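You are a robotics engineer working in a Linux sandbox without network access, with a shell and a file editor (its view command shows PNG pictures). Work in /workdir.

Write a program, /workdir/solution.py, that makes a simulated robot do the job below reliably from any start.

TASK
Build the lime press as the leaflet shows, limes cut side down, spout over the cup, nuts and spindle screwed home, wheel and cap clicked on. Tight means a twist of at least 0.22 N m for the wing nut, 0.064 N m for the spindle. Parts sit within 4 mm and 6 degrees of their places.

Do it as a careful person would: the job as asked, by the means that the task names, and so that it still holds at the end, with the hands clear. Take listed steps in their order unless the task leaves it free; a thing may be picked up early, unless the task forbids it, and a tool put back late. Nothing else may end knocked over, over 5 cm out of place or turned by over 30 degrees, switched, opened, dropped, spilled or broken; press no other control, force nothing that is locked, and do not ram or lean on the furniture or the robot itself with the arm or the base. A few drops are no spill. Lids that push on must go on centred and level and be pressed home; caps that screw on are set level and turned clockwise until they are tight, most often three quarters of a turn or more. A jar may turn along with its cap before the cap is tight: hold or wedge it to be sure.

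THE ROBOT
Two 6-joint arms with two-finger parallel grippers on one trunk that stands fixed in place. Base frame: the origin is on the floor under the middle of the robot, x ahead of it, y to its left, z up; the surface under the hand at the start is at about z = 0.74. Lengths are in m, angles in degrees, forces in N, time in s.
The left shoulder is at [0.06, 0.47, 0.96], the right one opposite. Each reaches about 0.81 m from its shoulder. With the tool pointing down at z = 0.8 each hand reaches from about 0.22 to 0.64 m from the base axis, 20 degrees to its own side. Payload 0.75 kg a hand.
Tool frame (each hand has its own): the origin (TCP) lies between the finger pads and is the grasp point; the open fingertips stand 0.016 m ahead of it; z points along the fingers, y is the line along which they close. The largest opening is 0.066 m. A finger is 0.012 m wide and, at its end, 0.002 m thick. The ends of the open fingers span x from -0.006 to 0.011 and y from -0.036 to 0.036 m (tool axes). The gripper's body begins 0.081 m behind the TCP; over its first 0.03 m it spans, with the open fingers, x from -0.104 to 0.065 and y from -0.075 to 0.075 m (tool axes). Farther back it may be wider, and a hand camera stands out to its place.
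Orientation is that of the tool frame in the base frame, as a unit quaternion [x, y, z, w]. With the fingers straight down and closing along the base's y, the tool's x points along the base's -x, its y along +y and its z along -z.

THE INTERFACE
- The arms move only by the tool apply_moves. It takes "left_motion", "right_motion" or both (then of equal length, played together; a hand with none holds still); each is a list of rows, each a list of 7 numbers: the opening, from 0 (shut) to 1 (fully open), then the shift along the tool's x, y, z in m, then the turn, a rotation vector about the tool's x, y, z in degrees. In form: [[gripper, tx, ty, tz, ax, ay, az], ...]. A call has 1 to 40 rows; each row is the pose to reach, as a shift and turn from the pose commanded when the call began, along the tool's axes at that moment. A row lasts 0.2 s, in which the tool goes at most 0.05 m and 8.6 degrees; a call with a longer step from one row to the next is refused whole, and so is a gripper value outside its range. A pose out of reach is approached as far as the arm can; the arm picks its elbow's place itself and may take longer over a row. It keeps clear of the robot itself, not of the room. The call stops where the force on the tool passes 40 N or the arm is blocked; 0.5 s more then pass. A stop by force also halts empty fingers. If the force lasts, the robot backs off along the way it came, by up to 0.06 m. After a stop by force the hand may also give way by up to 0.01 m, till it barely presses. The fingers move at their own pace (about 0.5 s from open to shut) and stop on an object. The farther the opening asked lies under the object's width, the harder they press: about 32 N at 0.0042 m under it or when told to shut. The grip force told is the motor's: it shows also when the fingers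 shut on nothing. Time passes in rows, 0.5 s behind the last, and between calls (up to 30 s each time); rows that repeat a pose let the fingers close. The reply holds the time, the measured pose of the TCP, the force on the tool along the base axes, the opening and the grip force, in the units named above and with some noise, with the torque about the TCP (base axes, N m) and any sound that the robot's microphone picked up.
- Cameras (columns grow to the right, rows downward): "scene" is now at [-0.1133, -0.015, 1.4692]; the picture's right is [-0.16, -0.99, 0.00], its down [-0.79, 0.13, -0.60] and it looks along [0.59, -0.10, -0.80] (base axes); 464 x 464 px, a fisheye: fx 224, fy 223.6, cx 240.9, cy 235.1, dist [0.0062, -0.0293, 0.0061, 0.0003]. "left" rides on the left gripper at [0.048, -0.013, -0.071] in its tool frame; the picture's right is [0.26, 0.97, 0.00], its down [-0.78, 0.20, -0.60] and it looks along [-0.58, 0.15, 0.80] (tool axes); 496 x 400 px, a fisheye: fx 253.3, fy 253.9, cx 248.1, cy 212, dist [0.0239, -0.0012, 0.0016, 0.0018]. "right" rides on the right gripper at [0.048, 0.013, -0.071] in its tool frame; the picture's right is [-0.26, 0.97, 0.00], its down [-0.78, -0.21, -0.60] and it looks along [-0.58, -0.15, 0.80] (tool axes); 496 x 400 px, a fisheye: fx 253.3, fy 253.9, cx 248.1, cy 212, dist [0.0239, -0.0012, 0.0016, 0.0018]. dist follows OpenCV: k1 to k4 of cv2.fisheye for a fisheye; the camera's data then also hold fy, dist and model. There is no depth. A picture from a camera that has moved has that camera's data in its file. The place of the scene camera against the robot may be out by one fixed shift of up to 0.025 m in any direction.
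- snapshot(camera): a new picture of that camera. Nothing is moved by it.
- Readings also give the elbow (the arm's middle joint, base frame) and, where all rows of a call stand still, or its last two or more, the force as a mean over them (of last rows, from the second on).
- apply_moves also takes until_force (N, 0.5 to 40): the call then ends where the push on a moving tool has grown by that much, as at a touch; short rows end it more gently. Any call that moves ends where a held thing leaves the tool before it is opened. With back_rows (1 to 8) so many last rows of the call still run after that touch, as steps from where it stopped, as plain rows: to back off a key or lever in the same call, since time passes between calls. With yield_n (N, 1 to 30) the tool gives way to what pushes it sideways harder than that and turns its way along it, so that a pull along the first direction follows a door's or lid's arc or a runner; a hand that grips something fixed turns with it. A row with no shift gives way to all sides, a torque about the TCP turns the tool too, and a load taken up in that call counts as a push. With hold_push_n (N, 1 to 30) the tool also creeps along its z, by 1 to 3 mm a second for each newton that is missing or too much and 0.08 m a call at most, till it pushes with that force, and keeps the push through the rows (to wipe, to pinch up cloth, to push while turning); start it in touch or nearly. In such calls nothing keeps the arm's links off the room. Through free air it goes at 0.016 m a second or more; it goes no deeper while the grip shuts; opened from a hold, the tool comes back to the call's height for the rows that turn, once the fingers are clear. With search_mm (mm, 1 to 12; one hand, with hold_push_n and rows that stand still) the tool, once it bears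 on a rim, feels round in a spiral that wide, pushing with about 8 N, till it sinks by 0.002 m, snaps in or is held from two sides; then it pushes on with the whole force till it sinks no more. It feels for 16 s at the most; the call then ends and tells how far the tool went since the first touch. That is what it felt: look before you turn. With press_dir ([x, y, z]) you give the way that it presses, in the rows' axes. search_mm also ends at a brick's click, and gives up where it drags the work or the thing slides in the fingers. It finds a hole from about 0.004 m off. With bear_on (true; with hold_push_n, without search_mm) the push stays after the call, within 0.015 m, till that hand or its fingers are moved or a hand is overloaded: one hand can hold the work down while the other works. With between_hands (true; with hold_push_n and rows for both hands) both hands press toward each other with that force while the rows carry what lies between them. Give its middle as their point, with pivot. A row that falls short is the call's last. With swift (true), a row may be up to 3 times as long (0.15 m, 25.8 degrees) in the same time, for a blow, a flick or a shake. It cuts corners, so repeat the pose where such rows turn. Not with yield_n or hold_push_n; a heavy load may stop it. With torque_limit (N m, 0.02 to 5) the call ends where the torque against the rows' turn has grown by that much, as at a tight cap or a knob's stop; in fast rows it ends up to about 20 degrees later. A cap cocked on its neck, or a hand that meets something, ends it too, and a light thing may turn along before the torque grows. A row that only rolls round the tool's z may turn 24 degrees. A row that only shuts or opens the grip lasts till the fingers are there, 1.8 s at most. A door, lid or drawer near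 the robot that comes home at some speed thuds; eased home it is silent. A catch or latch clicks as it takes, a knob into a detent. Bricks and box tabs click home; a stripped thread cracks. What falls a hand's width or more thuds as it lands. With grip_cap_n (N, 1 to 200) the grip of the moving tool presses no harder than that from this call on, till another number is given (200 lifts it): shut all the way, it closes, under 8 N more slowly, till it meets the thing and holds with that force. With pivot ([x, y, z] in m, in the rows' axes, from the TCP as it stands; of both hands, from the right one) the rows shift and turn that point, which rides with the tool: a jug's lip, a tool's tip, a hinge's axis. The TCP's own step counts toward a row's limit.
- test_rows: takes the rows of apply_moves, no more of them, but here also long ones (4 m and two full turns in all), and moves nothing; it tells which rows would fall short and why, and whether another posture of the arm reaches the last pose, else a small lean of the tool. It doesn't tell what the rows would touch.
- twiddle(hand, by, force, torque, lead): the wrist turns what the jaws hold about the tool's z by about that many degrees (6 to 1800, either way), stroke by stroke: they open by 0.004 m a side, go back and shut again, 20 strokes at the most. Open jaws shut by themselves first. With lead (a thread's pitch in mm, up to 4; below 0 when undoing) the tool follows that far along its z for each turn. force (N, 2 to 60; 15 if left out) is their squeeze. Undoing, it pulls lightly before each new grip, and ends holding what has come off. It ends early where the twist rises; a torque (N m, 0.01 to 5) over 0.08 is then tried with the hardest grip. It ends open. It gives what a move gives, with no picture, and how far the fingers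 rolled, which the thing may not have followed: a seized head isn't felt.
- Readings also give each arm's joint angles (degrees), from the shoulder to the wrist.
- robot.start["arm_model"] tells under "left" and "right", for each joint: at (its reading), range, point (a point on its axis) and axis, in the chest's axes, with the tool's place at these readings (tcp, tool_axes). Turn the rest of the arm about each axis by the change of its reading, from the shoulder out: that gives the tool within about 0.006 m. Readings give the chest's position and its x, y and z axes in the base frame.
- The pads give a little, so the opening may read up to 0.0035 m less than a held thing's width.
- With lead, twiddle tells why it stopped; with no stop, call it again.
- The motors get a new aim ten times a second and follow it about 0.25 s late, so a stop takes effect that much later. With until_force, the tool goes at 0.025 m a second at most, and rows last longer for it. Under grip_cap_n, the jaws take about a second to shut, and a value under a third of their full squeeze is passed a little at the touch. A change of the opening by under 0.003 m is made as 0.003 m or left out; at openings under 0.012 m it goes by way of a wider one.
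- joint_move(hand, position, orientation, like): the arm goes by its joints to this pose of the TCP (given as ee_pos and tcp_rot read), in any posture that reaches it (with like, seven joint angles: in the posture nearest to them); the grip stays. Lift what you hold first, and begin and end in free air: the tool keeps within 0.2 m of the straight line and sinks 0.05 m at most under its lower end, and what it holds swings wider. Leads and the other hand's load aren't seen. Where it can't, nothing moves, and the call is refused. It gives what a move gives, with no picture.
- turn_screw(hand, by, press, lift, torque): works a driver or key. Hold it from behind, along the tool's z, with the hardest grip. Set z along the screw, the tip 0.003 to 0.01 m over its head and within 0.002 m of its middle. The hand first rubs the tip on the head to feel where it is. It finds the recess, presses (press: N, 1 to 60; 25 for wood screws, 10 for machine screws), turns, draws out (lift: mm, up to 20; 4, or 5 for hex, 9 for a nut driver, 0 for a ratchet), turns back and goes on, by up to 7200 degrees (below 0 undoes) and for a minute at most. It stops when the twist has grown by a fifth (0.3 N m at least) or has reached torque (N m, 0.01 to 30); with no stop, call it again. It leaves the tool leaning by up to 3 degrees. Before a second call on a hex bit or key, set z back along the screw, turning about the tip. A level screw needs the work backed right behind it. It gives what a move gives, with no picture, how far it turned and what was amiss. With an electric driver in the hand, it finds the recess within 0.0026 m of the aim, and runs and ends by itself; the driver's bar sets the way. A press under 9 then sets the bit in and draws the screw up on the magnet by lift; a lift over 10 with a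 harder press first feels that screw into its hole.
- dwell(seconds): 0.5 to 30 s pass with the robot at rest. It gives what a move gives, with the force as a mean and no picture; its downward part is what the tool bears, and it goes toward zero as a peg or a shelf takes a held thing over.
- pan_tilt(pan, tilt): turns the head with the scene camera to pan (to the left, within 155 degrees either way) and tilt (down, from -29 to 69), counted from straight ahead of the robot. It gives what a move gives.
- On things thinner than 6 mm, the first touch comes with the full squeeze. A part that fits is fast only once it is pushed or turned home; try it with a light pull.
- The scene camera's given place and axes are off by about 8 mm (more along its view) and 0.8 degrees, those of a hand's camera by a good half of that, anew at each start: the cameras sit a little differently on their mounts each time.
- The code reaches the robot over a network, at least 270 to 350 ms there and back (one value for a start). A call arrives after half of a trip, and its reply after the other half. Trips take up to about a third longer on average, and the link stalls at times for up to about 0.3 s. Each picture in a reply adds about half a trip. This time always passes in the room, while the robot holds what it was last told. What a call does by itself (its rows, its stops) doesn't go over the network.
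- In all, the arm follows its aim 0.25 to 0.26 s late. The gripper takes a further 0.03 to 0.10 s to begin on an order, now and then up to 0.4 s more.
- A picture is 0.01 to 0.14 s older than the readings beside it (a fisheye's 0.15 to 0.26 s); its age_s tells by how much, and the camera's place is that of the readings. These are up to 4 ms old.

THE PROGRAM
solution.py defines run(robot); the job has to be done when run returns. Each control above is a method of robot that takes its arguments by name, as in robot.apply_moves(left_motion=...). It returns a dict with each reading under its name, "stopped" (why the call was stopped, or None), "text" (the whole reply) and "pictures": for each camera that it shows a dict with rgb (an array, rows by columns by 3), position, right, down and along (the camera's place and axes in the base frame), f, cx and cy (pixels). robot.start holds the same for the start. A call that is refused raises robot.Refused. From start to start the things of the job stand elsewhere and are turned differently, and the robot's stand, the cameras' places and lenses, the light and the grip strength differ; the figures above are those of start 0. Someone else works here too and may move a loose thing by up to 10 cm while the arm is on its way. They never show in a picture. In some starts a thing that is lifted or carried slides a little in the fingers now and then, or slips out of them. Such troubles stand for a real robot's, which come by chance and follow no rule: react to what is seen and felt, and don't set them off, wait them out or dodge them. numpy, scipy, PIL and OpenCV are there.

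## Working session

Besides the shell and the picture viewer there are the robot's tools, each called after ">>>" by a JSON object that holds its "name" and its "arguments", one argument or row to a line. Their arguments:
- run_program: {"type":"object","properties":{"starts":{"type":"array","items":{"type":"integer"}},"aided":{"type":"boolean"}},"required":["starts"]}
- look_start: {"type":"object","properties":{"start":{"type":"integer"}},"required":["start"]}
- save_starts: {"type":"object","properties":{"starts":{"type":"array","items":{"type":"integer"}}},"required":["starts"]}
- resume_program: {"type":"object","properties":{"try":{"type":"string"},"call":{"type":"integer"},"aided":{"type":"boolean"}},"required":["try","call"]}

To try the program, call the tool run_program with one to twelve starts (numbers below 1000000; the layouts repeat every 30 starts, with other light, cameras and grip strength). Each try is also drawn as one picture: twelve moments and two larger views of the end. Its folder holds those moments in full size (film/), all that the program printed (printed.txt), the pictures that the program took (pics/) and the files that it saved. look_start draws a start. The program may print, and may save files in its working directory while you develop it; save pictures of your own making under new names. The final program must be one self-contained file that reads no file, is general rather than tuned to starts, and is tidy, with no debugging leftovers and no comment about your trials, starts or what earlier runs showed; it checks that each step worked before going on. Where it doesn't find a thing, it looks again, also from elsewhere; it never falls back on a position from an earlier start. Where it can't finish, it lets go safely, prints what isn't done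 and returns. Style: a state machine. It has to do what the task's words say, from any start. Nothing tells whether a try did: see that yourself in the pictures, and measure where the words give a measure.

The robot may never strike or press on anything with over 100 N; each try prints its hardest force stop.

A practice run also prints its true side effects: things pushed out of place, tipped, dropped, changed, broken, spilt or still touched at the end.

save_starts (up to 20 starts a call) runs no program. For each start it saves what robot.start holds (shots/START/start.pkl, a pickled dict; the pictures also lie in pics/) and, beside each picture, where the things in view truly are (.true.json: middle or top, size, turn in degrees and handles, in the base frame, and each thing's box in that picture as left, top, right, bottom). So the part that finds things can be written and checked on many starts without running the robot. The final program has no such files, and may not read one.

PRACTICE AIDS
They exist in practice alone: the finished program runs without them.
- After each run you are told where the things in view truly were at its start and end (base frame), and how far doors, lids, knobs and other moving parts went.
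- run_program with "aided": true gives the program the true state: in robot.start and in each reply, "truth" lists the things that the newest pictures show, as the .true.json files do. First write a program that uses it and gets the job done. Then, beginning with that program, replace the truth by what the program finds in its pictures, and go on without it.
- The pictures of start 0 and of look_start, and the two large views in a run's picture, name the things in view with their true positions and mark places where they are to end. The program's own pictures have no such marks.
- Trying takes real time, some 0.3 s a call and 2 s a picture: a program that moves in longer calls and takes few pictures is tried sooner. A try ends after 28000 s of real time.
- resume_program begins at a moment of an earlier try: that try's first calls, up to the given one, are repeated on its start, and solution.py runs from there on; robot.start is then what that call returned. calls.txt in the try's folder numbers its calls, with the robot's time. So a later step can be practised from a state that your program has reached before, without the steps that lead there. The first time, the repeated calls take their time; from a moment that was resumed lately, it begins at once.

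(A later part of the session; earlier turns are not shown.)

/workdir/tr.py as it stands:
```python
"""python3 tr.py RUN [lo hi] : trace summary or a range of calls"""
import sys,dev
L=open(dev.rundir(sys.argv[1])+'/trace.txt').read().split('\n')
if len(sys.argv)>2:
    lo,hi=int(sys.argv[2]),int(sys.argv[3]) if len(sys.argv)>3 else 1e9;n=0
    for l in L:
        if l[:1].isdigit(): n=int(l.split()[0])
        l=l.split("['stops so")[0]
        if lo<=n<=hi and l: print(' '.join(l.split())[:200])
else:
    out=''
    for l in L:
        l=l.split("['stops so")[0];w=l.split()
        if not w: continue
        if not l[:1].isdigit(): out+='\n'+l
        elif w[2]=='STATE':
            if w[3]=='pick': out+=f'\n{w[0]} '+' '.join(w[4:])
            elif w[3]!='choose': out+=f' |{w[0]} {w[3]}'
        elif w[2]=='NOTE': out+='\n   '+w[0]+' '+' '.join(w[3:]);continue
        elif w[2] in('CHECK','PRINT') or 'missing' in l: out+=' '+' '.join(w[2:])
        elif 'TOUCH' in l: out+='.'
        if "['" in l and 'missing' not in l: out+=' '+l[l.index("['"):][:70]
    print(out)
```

View /workdir/runs/031_start47/film.png

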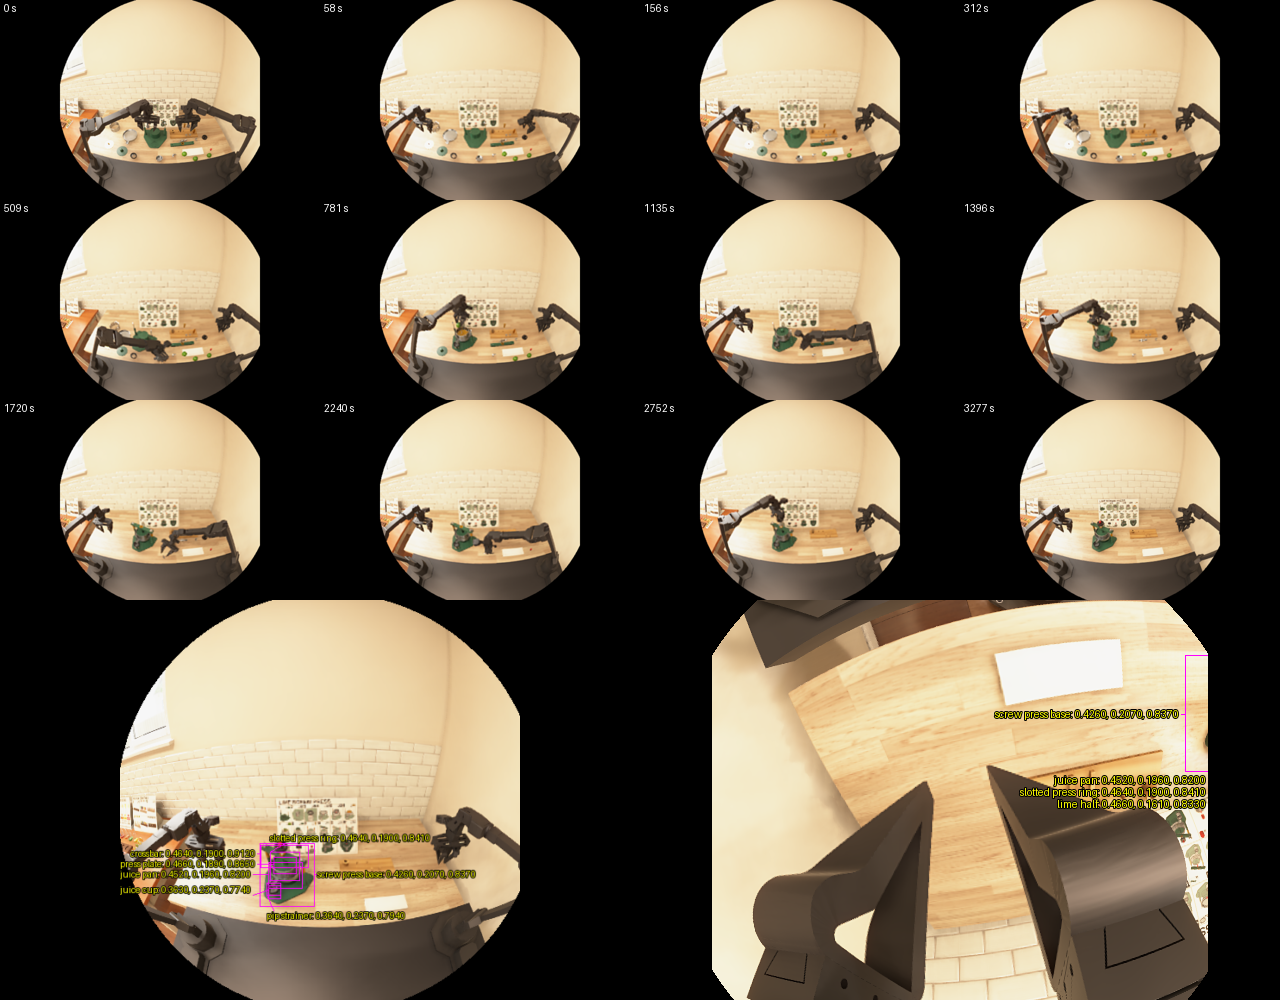

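```bash
cd /workdir && python3 tr.py 031 884 1075
```

```text
884 2240s/1836 fit spindle [884] 0.26 [2.5 4.8 0.4] [ 0.1 -0.3 -3.4] 0.1s
884 2240s/1836 STATE choose
884 2240s/1838 STATE pick left spindle seat w28 lean40
885 2250s/1843 r 27 [ 300. -400. 1030.] err [-1.3 0.6 0.3] [ 0.1 -0.4 0.1] F [5.9 2.9 3.6] op35.0
886 2257s/1846 l 28 [278.4 -23.8 805.2] err [-7.5 5. -6.4] [-0.9 -0.6 -0.6] F [-0.6 2.3 4. ] op65.7
887 2257s/1847 fit spindle [887] 0.31 [-0.5 0.4 -0. ] [ 0. 0. -0.] 0.1s
888 2260s/1849 l 4 [307.9 -21.7 790.2] err [ 0.1 5.4 -4.4] [-0.9 0.2 -0.6] F [-3.2 5. 3.8] op41.6
889 2260s/1850 fit spindle [887, 889] 0.31 [-0.2 0.1 -0. ] [ 0.1 -0. -0. ] 0.1s
890 2262s/1851 l 3 [307.7 -21.5 785.8] err [-1.5 2.7 -3. ] [-0.2 -0.1 -0.3] F [-2.9 5.7 3.2] op41.6
891 2265s/1852 l 7 [307.7 -21.5 760. ] err [-1.9 4.9 -2.3] [-0.9 -0.2 -0.2] F [-2.8 4.6 3.8] op41.6
892 2266s/1853 l 2 [307.7 -21.5 760. ] err [-3.5 1.8 -1.2] [-0.2 -0.2 0. ] F [-2.6 3.4 3.4] op41.6
893 2268s/1853 l 2 [307.7 -21.5 760. ] err [-3.9 1.1 -1.1] [-0. -0.4 -0.1] F [-2.3 5.4 3.1] op41.6
894 2269s/1854 l 2 [307.7 -21.5 760. ] err [-0.2 1.7 -0.3] [-0.2 0. -0.1] F [-4. 5.3 3.9] op41.6
895 2271s/1855 l 1 [307.7 -21.5 760. ] err [-0. 0.7 -0.3] [-0. -0.2 0.3] F [-2.9 5. 3.6] op41.6
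896 2272s/1856 l 3 TOUCH [307.7 -21.5 756. ] err [ 1.2 1.9 -0.6] [-0.4 0.2 0. ] F [-3.4 3.7 5.2] op41.6
897 2274s/1857 l open 0.0 -> 26.8 sq32 moved [ 0.4 -0.4 0.2]
898 2276s/1858 l 4 [306.3 -22.4 782.4] err [-5.4 2.8 -0.7] [-0.3 -0.5 -0.4] F [ 4.5 -6.3 -9. ] op26.8
898 2276s/1858 STATE insert left spindle seat w28 lean40
899 2285s/1866 l 36 [ 442.8 167.8 1010.2] err [-0.5 -0.7 2.4] [ 1.3 -0.5 -0.3] F [ 1.8 -0.6 2.7] op26.8
900 2285s/1867 fit HELD spindle [900] 0.46 [-1.4 0.4 0.9] [ 0.4 -2.3 -0.3] 0.0s
900 2285s/1867 fit base [900] 0.30 [-0.8 1.2 0.4] [-0.3 -0.1 -0.5] 0.0s
900 2285s/1867 fit crossbar [900] 0.52 [ 0.3 0.4 -0.3] [0. 0. 0.1] 0.0s
901 2289s/1870 l 8 [462.5 192.5 991.3] err [-3.1 -2.3 4.1] [ 1.1 -0.5 0.3] F [ 1.7 -1.7 2.7] op26.8
902 2289s/1871 fit HELD spindle [902] 0.49 [-1.8 0.6 1.3] [ 0.6 -3.1 -0.5] 0.1s
902 2289s/1871 fit base [900, 902] 0.36 [-0.1 -0.1 -0.1] [0. 0. 0.] 0.1s
902 2289s/1871 fit crossbar [900, 902] 0.53 [ 0.1 0. -0. ] [0. 0. 0.] 0.1s
903 2291s/1873 l 3 [462.1 192.5 988.1] err [-1.8 -0.8 -0. ] [ 1. -0.2 0.4] F [ 5.9 -2.9 -3.7] op26.8
904 2293s/1874 l 3 [462.1 192.5 985.1] err [-3.7 -1.8 -1. ] [ 0.9 -0.9 0.5] F [ 2.2 -0.7 1.3] op26.8
905 2295s/1876 l 3 [462.1 192.5 985.1] err [ 1.1 -2.8 3.5] [1. 0.2 0.6] F [0.8 0. 3.4] op26.8
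906 2296s/1878 l 3 [462.1 192.5 985.1] err [ 0.2 -3.8 -0.2] [1.2 0.1 0.9] F [ 4.8 -3. -3.5] op26.8
907 2298s/1879 l 2 [462.1 192.5 985.1] err [-2.7 -2.9 -1.1] [ 1. -0.7 1.2] F [ 7.8 -4.8 -0.6] op26.8
908 2300s/1881 l 3 [462.1 192.5 985.1] err [ 1.7 -2.7 2.8] [0.8 0.3 1.2] F [-0.9 0.5 0.9] op26.8
909 2302s/1883 l 3 TOUCH [462.2 192.5 976.6] err [-1.8 -1.1 0.7] [ 0.3 -0.2 1.6] F [0.3 0.7 2.7] op26.8
910 2303s/1887 l 3 TOUCH [462.9 190.5 974.6] err [-1.1 -0.2 1.1] [ 0.7 -0.2 1.2] F [-3.5 3.2 1.3] op26.8
911 2305s/1890 l 3 TOUCH [462.9 190.5 972.1] err [-1.5 -0.3 1.1] [ 0.6 -0.2 1.3] F [1.9 0.8 3.2] op26.8
912 2307s/1893 l 3 TOUCH [462.9 190.5 969.6] err [-1.1 -0.4 1.2] [ 0.6 -0.2 1.2] F [-0.6 1.2 2.1] op26.8
913 2308s/1897 l 3 TOUCH [462.9 190.5 967.1] err [-0.9 -0.3 1. ] [ 0.5 -0.2 1.3] F [ 0.6 -0.7 2.7] op26.8
914 2310s/1900 l 3 TOUCH [462.9 190.5 964.6] err [-0.4 1.7 0.6] [ 0.4 -0.1 0.9] F [-1.6 3.5 6.2] op27.0
915 2312s/1904 l 3 TOUCH [462.9 190.5 962.1] err [-2. 1.9 -1.2] [ 0.4 -0.3 0.8] F [-3.5 4.2 10.8] op27.0
915 2312s/1904 STATE screw left spindle seat w28 lean40
915 2312s/1904 STATE regrip left spindle seat w28 lean40
916 2313s/1906 l open 42.0 -> 42.0 sq0 moved [ 0.3 -3.3 1.6]
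917 2316s/1907 l 5 [ 463.2 188.4 1007.7] err [-10.7 -1.4 -6.3] [ 0.5 -1.5 1.3] F [ 1. -0.3 -5. ] op42.0
918 2322s/1910 l 20 [ 448.1 210.4 1033.4] err [-0.9 -1.6 -1.6] [ 0.8 -1.8 0.8] F [11.2 -7.7 3.7] op65.9
919 2322s/1911 fit spindle [919] 0.45 [1.7 3.9 0.3] [-0. -0. 0.] 0.1s
920 2325s/1913 l 4 [ 466.3 191.7 1018.4] err [ 0. -1.8 -1.3] [ 0.7 -1.1 0.7] F [11.9 -7.5 3.5] op42.0
921 2325s/1914 fit spindle [919, 921] 0.48 [-0.3 0.1 0.2] [ 0.2 -0.9 0. ] 0.1s
922 2327s/1915 l 2 [ 466.2 191.7 1013.8] err [-1. -1.2 -0.9] [ 0.2 -0.7 0.3] F [11.5 -8.8 3.5] op42.0
923 2330s/1916 l 10 [466.2 191.7 974.8] err [-0.5 -1.4 1.7] [-0. -0.5 0.5] F [ 1.1 -0.7 2.3] op42.0
924 2332s/1917 l 1 [466.2 191.7 974.8] err [-0.1 -0.6 0.6] [-0.1 -0.5 0.5] F [10.9 -6.7 0.1] op42.0
925 2333s/1918 l 2 TOUCH [466.2 191.7 970.8] err [ 0.1 -1.1 -1.4] [ 0.4 -0.3 0.2] F [ 9.2 -6.6 1.6] op42.0
926 2335s/1920 l open 0.0 -> 26.8 sq33 moved [-0. 0.9 0. ]
926 2335s/1920 STATE screw left spindle seat w28 lean0
927 2340s/1929 roll 226@14 q6 -85->140 z230.1 Mz0.02 Fz-0.3 op26.8
928 2344s/1933 roll -280@23 q6 140->-139 z230.8 Mz-0.01 Fz-1.4 op41.6
929 2344s/1934 fit base [929] 0.32 [-0.5 1.1 -0.2] [0. 0. 0.2] 0.1s
929 2344s/1934 fit spindle [929] 0.34 [-0.6 -1. -0.9] [-1.4 -0.2 0. ] 0.0s
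930 2346s/1935 l 2 [464.6 191.7 969.7] err [ 3.5 -1.7 -9. ] [1.3 1.1 0.7] F [-3.2 2.5 -4.5] op41.6
931 2348s/1939 roll 285@14 q6 -145->-111 z239.2 Mz-0.02 Fz-1.6 op0.0 stopped in row 5 (left hand): the held thing left the tool; the comman
932 2352s/1946 roll 28@2 q6 -111->-83 z239.3 Mz0.07 Fz2.6 op0.0
933 2357s/1953 roll 223@14 q6 -83->140 z239.6 Mz-0.02 Fz-0.3 op0.0
933 2357s/1953 PRINT screw: the spindle isn't gripped
933 2357s/1953 STATE recover left spindle seat w28 lean0
934 2358s/1956 l open 7.0 -> 5.7 sq0 moved [-1.7 3.5 -1.1]
935 2360s/1958 l 4 [ 456.2 170.5 1015.9] err [1.1 0.7 1.6] [-0.2 -0.2 0.2] F [-9.3 6.8 -4.5] op6.1
935 2360s/1958 STATE choose
935 2360s/1960 STATE pick left spindle seat w28 lean30
936 2368s/1964 l 23 [ 434.8 148.9 1030.6] err [4.4 1.4 1.1] [ 0.9 0.4 -0.5] F [ 7.6 -5.9 1.8] op65.9
937 2368s/1965 fit spindle [937] 0.21 [-6.8 0.3 2.9] [-0.3 6.7 0. ] 0.1s
938 2371s/1966 l 3 [ 457.4 169.6 1015.6] err [ 4.3 -0.2 3.9] [1. 0.9 0.3] F [ 0.7 -1.3 3.3] op42.0
939 2371s/1968 fit spindle [937, 939] 0.17 [ 0.4 -2.8 -0.7] [ 3.7 1.4 -2.7] 0.2s
939 2371s/1968 PRINT pick: the spindle isn't where it should be
939 2371s/1968 STATE recover left spindle seat w28 lean30
939 2371s/1968 STATE choose
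939 2371s/1968 STATE search
940 2375s/1970 l 7 [ 431.2 209.1 1053.1] err [-2.6 0.9 -0.4] [ 0.1 -0.4 0.3] F [-7.5 4.1 -4.3] op65.9
942 2380s/1973 l 15 [ 441.2 176.6 1059.8] err [-0.7 -0.7 -0.3] [ 0. -0.3 0.3] F [-9.9 6.3 -6.1] op65.9
943 2380s/1974 STATE locate
943 2380s/1975 [('spindle', 0.0)] missing []
943 2380s/1975 STATE choose
943 2380s/1975 STATE regrip left spindle seat None
944 2384s/1977 l 5 [ 446. 212.2 1025.4] err [-0.9 -0. 3. ] [-0.3 -0.5 0.2] F [10.2 -6.5 2.7] op65.9
945 2384s/1978 fit spindle [945] 0.44 [ 2.1 0.9 -2.7] [ 0.6 -0.5 -0. ] 0.1s
946 2387s/1979 l 3 [ 467.9 192.1 1010.4] err [ 2.6 -0.5 -7.5] [0.8 0. 0.3] F [ 5. -2.8 4.4] op42.0
947 2387s/1980 fit spindle [945, 947] 0.47 [ 0.2 0.2 -1.6] [ 0.3 -0.3 0. ] 0.2s
948 2389s/1981 l 2 [ 466.4 192.1 1010.6] err [ 0.2 -0.5 4.1] [-0.3 -0.1 0.4] F [11.7 -8.2 3.4] op42.0
949 2392s/1983 l 9 [466.4 192.1 971.6] err [1.2 1.5 3.6] [-0.3 0.1 0. ] F [ 3.4 -1.7 3.3] op42.0
950 2394s/1983 l 2 [466.4 192.1 971.6] err [ 0.1 -1.9 -1.3] [ 0.1 -0.2 0.4] F [-7.9 5.4 -3.3] op42.0
951 2395s/1984 l 1 [466.4 192.1 971.6] err [0.9 0.3 1.3] [-0.3 -0. -0.1] F [10.5 -7.7 1.3] op42.0
952 2397s/1985 l 2 TOUCH [466.4 192.1 967.6] err [1.2 0.6 0.9] [-0.2 0.1 0.3] F [10.2 -6.9 1.8] op42.0
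953 2399s/1987 l open 0.0 -> 26.8 sq33 moved [-0. -0.3 -0. ]
953 2399s/1987 STATE screw left spindle seat w28 lean0
954 2403s/1996 roll 228@14 q6 -88->140 z224.8 Mz0.02 Fz0.8 op26.8
955 2407s/2000 roll -280@23 q6 140->-139 z225.4 Mz0.01 Fz1.1 op41.8
956 2407s/2001 fit base [956] 0.35 [-0.4 -0. 0.2] [-0. -0. 0.1] 0.2s
956 2407s/2001 fit spindle [956] 0.36 [-0.5 -0.8 -1.4] [-1.1 -0.1 -0. ] 0.1s
957 2410s/2002 l 2 [464.6 192. 967. ] err [ 1.9 -0.2 -1.1] [0.3 0.2 0.5] F [-7.3 4.9 -1.5] op41.8
958 2416s/2013 roll 284@14 q6 -144->139 z225.2 Mz0.04 Fz2.9 op26.8
959 2419s/2016 roll -280@23 q6 139->-140 z223.9 Mz0.00 Fz1.1 op41.6
960 2425s/2026 roll 280@14 q6 -140->139 z220.7 Mz0.01 Fz0.6 op26.8
961 2429s/2030 roll -280@23 q6 139->-140 z219.4 Mz-0.01 Fz-2.4 op41.6
962 2434s/2040 roll 280@14 q6 -140->139 z216.5 Mz0.06 Fz-0.2 op26.8
963 2438s/2043 roll -280@23 q6 139->-140 z216.7 Mz0.00 Fz-1.1 op41.8
964 2438s/2044 fit base [964] 0.33 [ 0.3 0.6 -0. ] [-0. 0. 0.1] 0.1s
964 2438s/2044 fit spindle [964] 0.35 [-0.3 -0.4 -2.7] [ 0.2 -0.1 0. ] 0.0s
965 2441s/2045 l 2 [464.7 191.5 958.1] err [-1.3 1. 5.5] [-0.5 -0.7 0.1] F [ 3. -1.4 -1.8] op41.8
966 2447s/2055 roll 286@14 q6 -146->39 z211.0 Mz-0.14 Fz0.0 op26.8 stopped in row 17 (left hand): the torque grew by the amount asked; th
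967 2448s/2059 roll 28@2 q6 39->41 z210.9 Mz0.00 Fz0.8 op26.8 stopped in row 5 (left hand): the torque grew by the amount asked; the
968 2450s/2061 l open 42.0 -> 41.8 sq0 moved [ 0.3 -0.1 -0.1]
969 2452s/2062 l 5 [465.3 191.2 991. ] err [-0.2 0.9 0.8] [ 0.1 0. -0. ] F [ 0.4 -0.7 -5.1] op41.8
969 2452s/2062 STATE check left spindle seat w28 lean0
970 2454s/2063 l open 66.0 -> 65.7 sq0 moved [ 0.2 0.1 -1. ]
972 2458s/2066 l 7 [436.8 185.5 996.2] err [ 1.5 -0.5 0.9] [-0. 0.4 -0.1] F [ 2.1 -1.6 2.8] op65.7
973 2458s/2067 fit base [971, 973] 0.49 [0. 0.4 0.1] [0. 0. 0.2] 0.2s
973 2458s/2067 fit spindle [971, 973] 0.43 [-0.1 1.2 0.4] [-0.6 -1.5 0. ] 0.1s
973 2458s/2067 CHECK spindle [-2.1 -0. -0.4] [ -0.3 1.7 -83.4] True
973 2458s/2067 STATE choose
973 2458s/2068 STATE pick right wheel stage w56 lean0
974 2464s/2071 l 16 [ 300. 400. 1030.] err [-1.8 3.7 -0.2] [-0.1 -0. -0.1] F [ 6.1 -1.7 3.2] op65.7
975 2469s/2073 r 17 [ 450.2 -377.2 797. ] err [0.1 1.6 1.4] [-0.3 -0.1 0.1] F [0.9 0.2 3.4] op65.9
976 2469s/2074 fit wheel [976] 0.55 [ 0.2 0.1 -0.1] [0. 0. 0.] 0.1s
977 2472s/2076 r 4 [ 457.6 -406.2 782. ] err [ 0.2 1.9 -0.3] [-0.2 0.1 0. ] F [2.1 0.7 2.3] op65.9
978 2472s/2077 fit wheel [976, 978] 0.55 [-0.1 -0. -0.3] [ 0. -0. -0.] 0.2s
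979 2474s/2077 r 2 [ 457.7 -406.2 778.4] err [1.2 1.2 0.1] [-0.1 0.2 0. ] F [1.1 0.8 2.8] op65.9
980 2476s/2079 r 4 [ 457.7 -406.2 763.4] err [1.7 0.4 0.3] [ 0. 0.4 -0.2] F [-4.9 -0.9 3. ] op65.9
981 2478s/2079 r 1 [ 457.7 -406.2 763.4] err [0.2 0.6 0.3] [-0. -0. -0.1] F [-3.5 -0.2 2.4] op65.9
982 2480s/2080 r 2 TOUCH [ 457.7 -406.2 759.4] err [-0.2 0.4 -1. ] [-0. -0.1 -0.1] F [-6.1 0.2 2.7] op65.9
983 2481s/2081 r open 0.0 -> 54.7 sq33 moved [-0.6 -0.8 0.2]
984 2483s/2083 r 4 [ 458.7 -406.4 785.2] err [ 0.8 -1. 0.9] [ 0.2 0.3 -0. ] F [-0.6 0.5 -5.6] op54.7
984 2483s/2083 STATE put_down right wheel stage w56 lean0
985 2490s/2088 r 25 [295.7 7.5 785. ] err [-2.2 1. -2.3] [-0.3 -0.3 0.1] F [0.8 0.6 2.4] op54.7
986 2490s/2089 fit HELD wheel [986] 0.56 [ 0.4 0.2 -0. ] [-0. -0. 0.] 0.1s
987 2492s/2091 r 5 [296. 7.8 765.9] err [-1.8 -0.4 -2.6] [ 0.1 -0.2 -0.1] F [0.4 0.1 2.7] op54.7
988 2495s/2093 r 6 TOUCH [296. 7.8 758.4] err [-1.3 0.4 -1.4] [-0.2 -0.3 0.1] F [1.2 1.7 2.1] op54.7
989 2496s/2095 r open 62.8 -> 62.9 sq0 moved [0.4 0.6 1. ]
990 2499s/2096 r 5 [295.6 9. 798.8] err [-0.3 -0.3 3.6] [-0.2 0.3 -0.5] F [ 0.9 0.7 -4.9] op62.9
991 2499s/2097 fit wheel [991] 0.55 [-0.8 0.7 1.8] [0.2 1.1 0. ] 0.1s
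991 2499s/2097 STATE choose
991 2499s/2097 STATE pick left wheel seat w56 lean0
992 2508s/2101 r 28 [ 300. -400. 1030.] err [-1.1 -0.5 1.1] [ 0. -0.8 0.3] F [5.2 1. 2.1] op62.9
993 2515s/2105 l 27 [321.4 17.8 797. ] err [ 3.9 -5.9 0.5] [0.9 0.2 0.4] F [ 1. -1.3 2.1] op65.7
994 2515s/2106 fit wheel [994] 0.56 [0.7 0.1 0.4] [-0. 0. -0.] 0.1s
995 2518s/2107 l 3 [295.1 3.4 782. ] err [ 6.7 -6.9 1.3] [0.6 0.2 0.2] F [-0.4 1.1 3.1] op65.7
996 2518s/2108 fit wheel [994, 996] 0.58 [ 0. -0. 0.1] [-0. -0. 0.] 0.1s
997 2520s/2109 l 3 [295.1 3.4 777.5] err [ 5.4 -5. -0.1] [0.3 0.3 0.4] F [-4.7 8.4 1.9] op65.7
998 2521s/2110 l 2 [295.1 3.4 777.5] err [ 4.4 -3.1 0.6] [0.3 0. 0. ] F [-3.4 7.2 3.1] op65.7
999 2523s/2110 l 2 [295.1 3.4 777.5] err [ 4.5 -2.7 1.8] [0.1 0.3 0.1] F [-5.3 9.2 1.7] op65.7
1000 2524s/2111 l 2 [295.1 3.4 777.5] err [ 3.7 -0.7 2.1] [ 0.1 0.3 -0. ] F [-4.9 10. 2.3] op65.7
1001 2526s/2112 l 4 [295.1 3.4 762.5] err [ 1.7 -0.4 0.6] [ 0.1 0. -0. ] F [-2.8 4.7 2.1] op65.7
1002 2528s/2113 l 1 [295.1 3.4 762.5] err [2.5 0. 1.9] [-0. 0.3 0.3] F [-2.2 5.8 1.8] op65.7
1003 2529s/2114 l 1 [295.1 3.4 762.5] err [2.4 0. 1.9] [-0. 0.3 0. ] F [-2. 4.9 1.3] op65.7
1004 2530s/2114 l 1 [295.1 3.4 762.5] err [2.3 0. 2. ] [-0. 0.3 0. ] F [-0.4 0.2 1.3] op65.7
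1005 2532s/2115 l 1 [295.1 3.4 762.5] err [2.3 0. 2. ] [-0. 0.3 0. ] F [-2.7 4.5 1.6] op65.7
1006 2534s/2116 l 2 TOUCH [295.1 3.4 758.5] err [2.3 0.1 1.9] [-0.1 0.6 -0.1] F [-4. 8.1 2.6] op65.7
1007 2535s/2117 l open 0.0 -> 54.7 sq33 moved [-1.9 -0.7 0.1]
1008 2537s/2118 l 4 [294.4 3.5 781.4] err [ 2.3 -1.4 -1.1] [0.3 0.5 0. ] F [ 0.4 -0.8 -5.7] op54.7
1008 2537s/2118 STATE insert left wheel seat w56 lean0
1009 2543s/2124 l 21 [ 445.8 166.6 1021.9] err [0.6 7.6 5.1] [-0.6 1.3 -0.6] F [11.9 -8.8 4. ] op54.7
1010 2543s/2125 fit HELD wheel [1010] 0.50 [ 1.3 0.1 -0. ] [-0.3 0.5 -0. ] 0.1s
1010 2543s/2125 fit base [1010] 0.48 [ 0. -0. 0.3] [0. 0. 0.3] 0.1s
1010 2543s/2125 fit spindle [1010] 0.21 [1.4 0.2 0.1] [ 0. -0. -0.] 0.0s
1011 2546s/2127 l 5 [ 467.2 188.8 1002.7] err [0.9 2.2 2.1] [-0.1 0.9 -0.2] F [11. -6.4 2.6] op54.7
1012 2546s/2129 fit HELD wheel [1012] 0.51 [ 1.3 0.1 -0. ] [-0.2 0.5 -0. ] 0.1s
1012 2546s/2129 fit base [1010, 1012] 0.50 [-0.1 0. 0.1] [ 0. 0. -0.] 0.1s
1012 2546s/2129 fit spindle [1010, 1012] 0.24 [-0.9 -0.3 -0.1] [-0. 0. -0.] 0.1s
1013 2548s/2131 l 2 [467.9 187.9 999. ] err [ 1.1 1.8 -1.7] [ 0.1 0.5 -0.4] F [ 4.6 -3. 1.5] op54.7
1014 2550s/2132 l 3 [467.9 187.9 996. ] err [ 0.5 1.9 -1.5] [ 0.1 0.4 -0.1] F [ 8.4 -5.2 2.5] op54.7
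1015 2552s/2133 l 2 [467.9 187.9 996. ] err [0.6 2.1 0.4] [-0.5 0.4 -0.5] F [ 9. -6.3 1.4] op54.7
1016 2553s/2135 l 2 [467.9 187.9 996. ] err [0.4 0.8 1.2] [-0.1 0.3 -0. ] F [ 9.4 -7.3 3.1] op54.7
1017 2555s/2136 l 1 [467.9 187.9 996. ] err [0.5 0.8 1.2] [-0.1 0.3 -0. ] F [10.2 -5.9 2.9] op54.7
1018 2556s/2137 l 1 [467.9 187.9 996. ] err [-0.7 0.3 0.8] [ 0. -0.1 -0. ] F [ 6.8 -4.5 -1.3] op54.7
1019 2558s/2140 l 4 TOUCH [467.9 187.9 987.5] err [-0.2 -0. -6.2] [ 0. -0.7 -0. ] F [ 9.4 -5.6 7.6] op54.7
1020 2560s/2142 l 2 [ 467.8 187.9 1002.5] err [-1.3 0. -9.6] [-0. -1.1 0. ] F [-7.6 5.6 -4.2] op54.7
1021 2560s/2144 fit HELD wheel [1021] 0.50 [1.3 0.1 0. ] [-0.3 0.5 -0. ] 0.1s
1021 2560s/2144 fit base [1010, 1021] 0.52 [ 0.1 -0.1 0.1] [ 0. -0. -0.] 0.1s
1021 2560s/2144 fit spindle [1010, 1021] 0.30 [-0.2 0.2 0. ] [-0. 0. 0.] 0.1s
1022 2564s/2147 l 7 [468. 188.1 999. ] err [-0.3 0.8 5.4] [-0.1 0.6 -0.3] F [ 5. -2.2 11. ] op54.7
1023 2565s/2150 l 2 [468. 188.1 996. ] err [-0.5 0.8 2.4] [-0.1 0.4 -0.3] F [ 6.3 -3.3 14.8] op54.7
1024 2567s/2153 l 1 [468. 188.1 996. ] err [-0.5 0.8 2.4] [-0.1 0.4 -0.3] F [ 5.7 -2.3 14.4] op54.7
1025 2568s/2155 l 1 [468. 188.1 996. ] err [-0.5 0.8 2.5] [-0.1 0.4 -0.3] F [ 4.8 -3.1 13.5] op54.7
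1026 2569s/2158 l 1 [468. 188.1 996. ] err [-0.6 0.8 2.4] [-0.1 0.3 -0.3] F [ 4.1 -3. 13.9] op54.7
1027 2571s/2161 l 1 [468. 188.1 996. ] err [-0.6 0.8 2.4] [-0.1 0.3 -0.3] F [ 3.9 -3.1 13.8] op54.7
1028 2573s/2165 l 5 TOUCH [468. 188. 987.5] err [-2.3 0.8 -1.9] [-0.2 -0.3 -0.3] F [ 3.5 -3.1 15.1] op54.7
1029 2575s/2170 l 5 TOUCH [468.1 188. 966. ] err [-4.2 0.5 -9.1] [-0.4 -1.5 0. ] F [ 6.8 -2.7 20.7] op53.0
1029 2575s/2170 STATE click left wheel seat w56 lean0
1030 2577s/2173 l 5 TOUCH [471.7 185.7 972.1] err [-4. 1. -6.8] [-0.4 -1.1 -0.3] F [-1.2 1.7 -2.6] op53.0
1031 2579s/2175 l 3 TOUCH [471.7 185.7 969.1] err [-1.7 0.9 -5.4] [-0.5 -0.8 -0.2] F [ 4.9 -3.4 14.2] op53.0
1032 2581s/2179 l 3 TOUCH [471.7 185.7 966.1] err [-4.2 -0.8 3.4] [-0.3 -0.6 -0.1] F [ 7.9 -6.6 8.5] op53.0
1033 2582s/2182 l 3 TOUCH [471.7 185.7 963.1] err [-4.4 -0.7 0.6] [-0.3 -0.8 -0.1] F [ 9.6 -7.7 15.3] op53.0
1034 2584s/2186 l 3 TOUCH [471.7 185.7 960.1] err [-4.5 -0.7 -2.4] [-0.3 -0.8 -0.1] F [ 2.6 -2.2 13.1] op53.0
1035 2586s/2189 l 3 TOUCH [471.7 185.7 957.1] err [-4.7 -0.6 -5.3] [-0.4 -1.1 -0.1] F [ 7.3 -5.5 18.7] op53.0
1036 2588s/2192 l 3 TOUCH [471.7 185.7 954.1] err [-4.9 -0.6 -8.1] [-0.5 -1.2 -0. ] F [ 4.6 -4. 21.3] op53.0
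1037 2590s/2197 l 3 TOUCH [471.7 185.7 951.1] err [-3.2 -1. -0.6] [-0.4 -0.5 -0. ] F [ 0.8 -0.4 12.6] op49.2
1038 2592s/2200 l 3 TOUCH [471.7 185.7 948.1] err [-3.3 -0.9 -3.6] [-0.4 -0.5 -0. ] F [ 2.6 -3.4 16.9] op49.2
1039 2593s/2204 l 3 TOUCH [471.7 185.7 945.1] err [-3.6 -0.8 -6.2] [-0.4 -1. -0. ] F [ 3.7 -1.3 19.9] op49.2
1040 2595s/2207 l 3 TOUCH [471.7 185.7 942.1] err [-3.9 -0.4 -8.8] [-0.5 -1.1 -0. ] F [ 2.7 -1.2 19.3] op49.2
1041 2597s/2211 l 3 TOUCH [471.7 185.7 939.1] err [-5.1 -0.2 -9. ] [-0.5 -1.4 -0. ] F [ 5. -3.8 20.2] op48.6
1043 2598s/2215 fit HELD wheel [1043] 0.13 [0.7 0.5 0.1] [-0.3 1.3 -0. ] 0.1s
1044 2600s/2218 l open 62.8 -> 62.5 sq0 moved [-0.1 0. 0. ]
1045 2603s/2219 l 4 [475.1 182.2 983.3] err [-0.7 -1. 0.4] [-0. -0.1 -0. ] F [ 0.5 0.3 -4.5] op62.5
1045 2603s/2219 STATE press left wheel seat w56 lean0
1046 2603s/2220 fit wheel [1046] 0.11 [-1. -0.5 1.2] [ 0.2 0.3 -0. ] 0.1s
1047 2605s/2221 l open 13.0 -> 12.5 sq0 moved [-0.3 0.2 -0.9]
1048 2607s/2222 l 4 [476.8 180.3 976.4] err [-0.3 -1.5 4.4] [-0.1 0.7 -0.1] F [-9.6 6.1 -3.8] op12.5
1049 2609s/2225 l 4 [476.8 180.3 965.4] err [ 0.4 -2.1 -1.6] [ 0. -0.1 0.1] F [10. -8.2 5.9] op12.3
1050 2610s/2227 l 2 [476.8 180.3 965.4] err [-2.4 -1.2 -1.6] [ 0. -0.4 0. ] F [-12.7 7.8 2. ] op12.3
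1051 2612s/2230 l 2 [476.8 180.3 965.4] err [-0.5 -0.9 -2. ] [-0.2 -0.5 0.3] F [11.6 -8.9 4.1] op12.5
1052 2614s/2233 l 2 [476.8 180.3 965.4] err [-0.5 -0.5 -1.8] [0.1 0. 0.1] F [-9.5 6.8 2.6] op12.3
1053 2615s/2236 l 1 [476.8 180.3 965.4] err [-0.2 -0.6 -1.9] [ 0.1 -0.1 0. ] F [ 9.5 -8.1 6.6] op12.3
1054 2617s/2239 l 3 TOUCH [476.6 179.7 964.3] err [-0.1 0.1 -2.9] [-0.1 -0.4 0. ] F [ 5.9 -4.7 12.8] op12.3
1055 2619s/2243 l 3 TOUCH [476.6 179.7 961.3] err [-0.3 0.4 -5.7] [-0.2 -0.8 -0.1] F [ 1.3 -2.3 21.1] op12.3
1056 2620s/2246 l 3 TOUCH [476.6 179.7 958.3] err [-0.3 0.4 -8.7] [-0.2 -0.9 -0.1] F [ 1.2 -1.9 23.4] op12.3
1057 2622s/2250 l 3 TOUCH [476.6 179.7 955.3] err [ -0.2 0.4 -11.7] [-0.2 -1.3 -0.2] F [ 1.2 -0.7 26.2] op12.3
1058 2624s/2254 l 3 TOUCH [476.6 179.7 952.3] err [ -0.3 0.5 -14.7] [-0.3 -1.5 -0.2] F [ 0.5 -0.9 30.3] op12.3
1059 2626s/2257 l 3 TOUCH [476.6 179.7 949.3] err [ -0.3 0.5 -17.6] [-0.3 -1.8 -0.2] F [-1. 0.2 34.6] op12.3
1061 2629s/2261 l 2 [476.7 179.8 992.3] err [0.8 1.6 3.5] [ 0. 0.2 -0.1] F [ 0.7 -0.9 -4.4] op12.5
1061 2629s/2261 STATE check left wheel seat w56 lean0
1062 2630s/2262 l open 66.0 -> 65.9 sq0 moved [-0.4 0.1 -2.8]
1064 2634s/2265 l 8 [458.2 158.3 996.6] err [1.6 2.3 5.2] [-0.1 0.9 -0.3] F [12.6 -9.5 2.1] op65.9
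1065 2634s/2266 fit base [1063, 1065] 0.51 [-0.1 0.2 0.1] [ 0. 0. -0.1] 0.2s
1065 2634s/2266 fit wheel [1063, 1065] 0.12 [-2. -0.3 0.1] [ 0.1 0.2 -0. ] 0.2s
1066 2638s/2268 l 6 [ 462. 210.9 1039.3] err [1. 2.5 1.7] [0.1 0.3 0.1] F [10. -5.9 3.4] op65.9
1068 2644s/2272 l 16 [ 445.2 183.5 1039.3] err [-1.2 -2.2 2.4] [-0.1 0.2 -0.2] F [-9. 7.6 -4.4] op65.9
1069 2644s/2273 fit wheel [1067, 1069] 0.13 [0.1 0.7 0.2] [-0.1 0.1 0. ] 0.3s
1069 2644s/2273 PRINT check: the wheel isn't where it should be
1069 2644s/2273 STATE recover left wheel seat w56 lean0
1069 2644s/2273 STATE choose
1069 2644s/2273 STATE search
1070 2650s/2276 l 20 [ 440.1 229. 1092.3] err [-0.8 2.1 1. ] [ 0. 0.2 -0.2] F [10. -5.4 5.2] op65.9
1072 2655s/2279 l 13 [ 422.2 173.1 1092.3] err [-0.5 -0.5 1.4] [ 0.1 0.4 -0.1] F [-6.4 5.9 -4.5] op65.9
1073 2655s/2280 STATE locate
1073 2655s/2282 [('spindle', 0.0)] missing []
1073 2655s/2282 STATE choose
1073 2655s/2282 STATE pick right wheel stage w56 lean30
1074 2662s/2286 l 14 [ 300. 400. 1030.] err [-3.1 2.8 1.8] [-0.7 0.5 0.3] F [0. 0.1 3.8] op65.9
1075 2669s/2289 r 27 [541.2 -6.5 796.4] err [1.5 0.1 2.4] [0.1 0.1 0. ] F [-6. -5.9 1.7] op65.7
```

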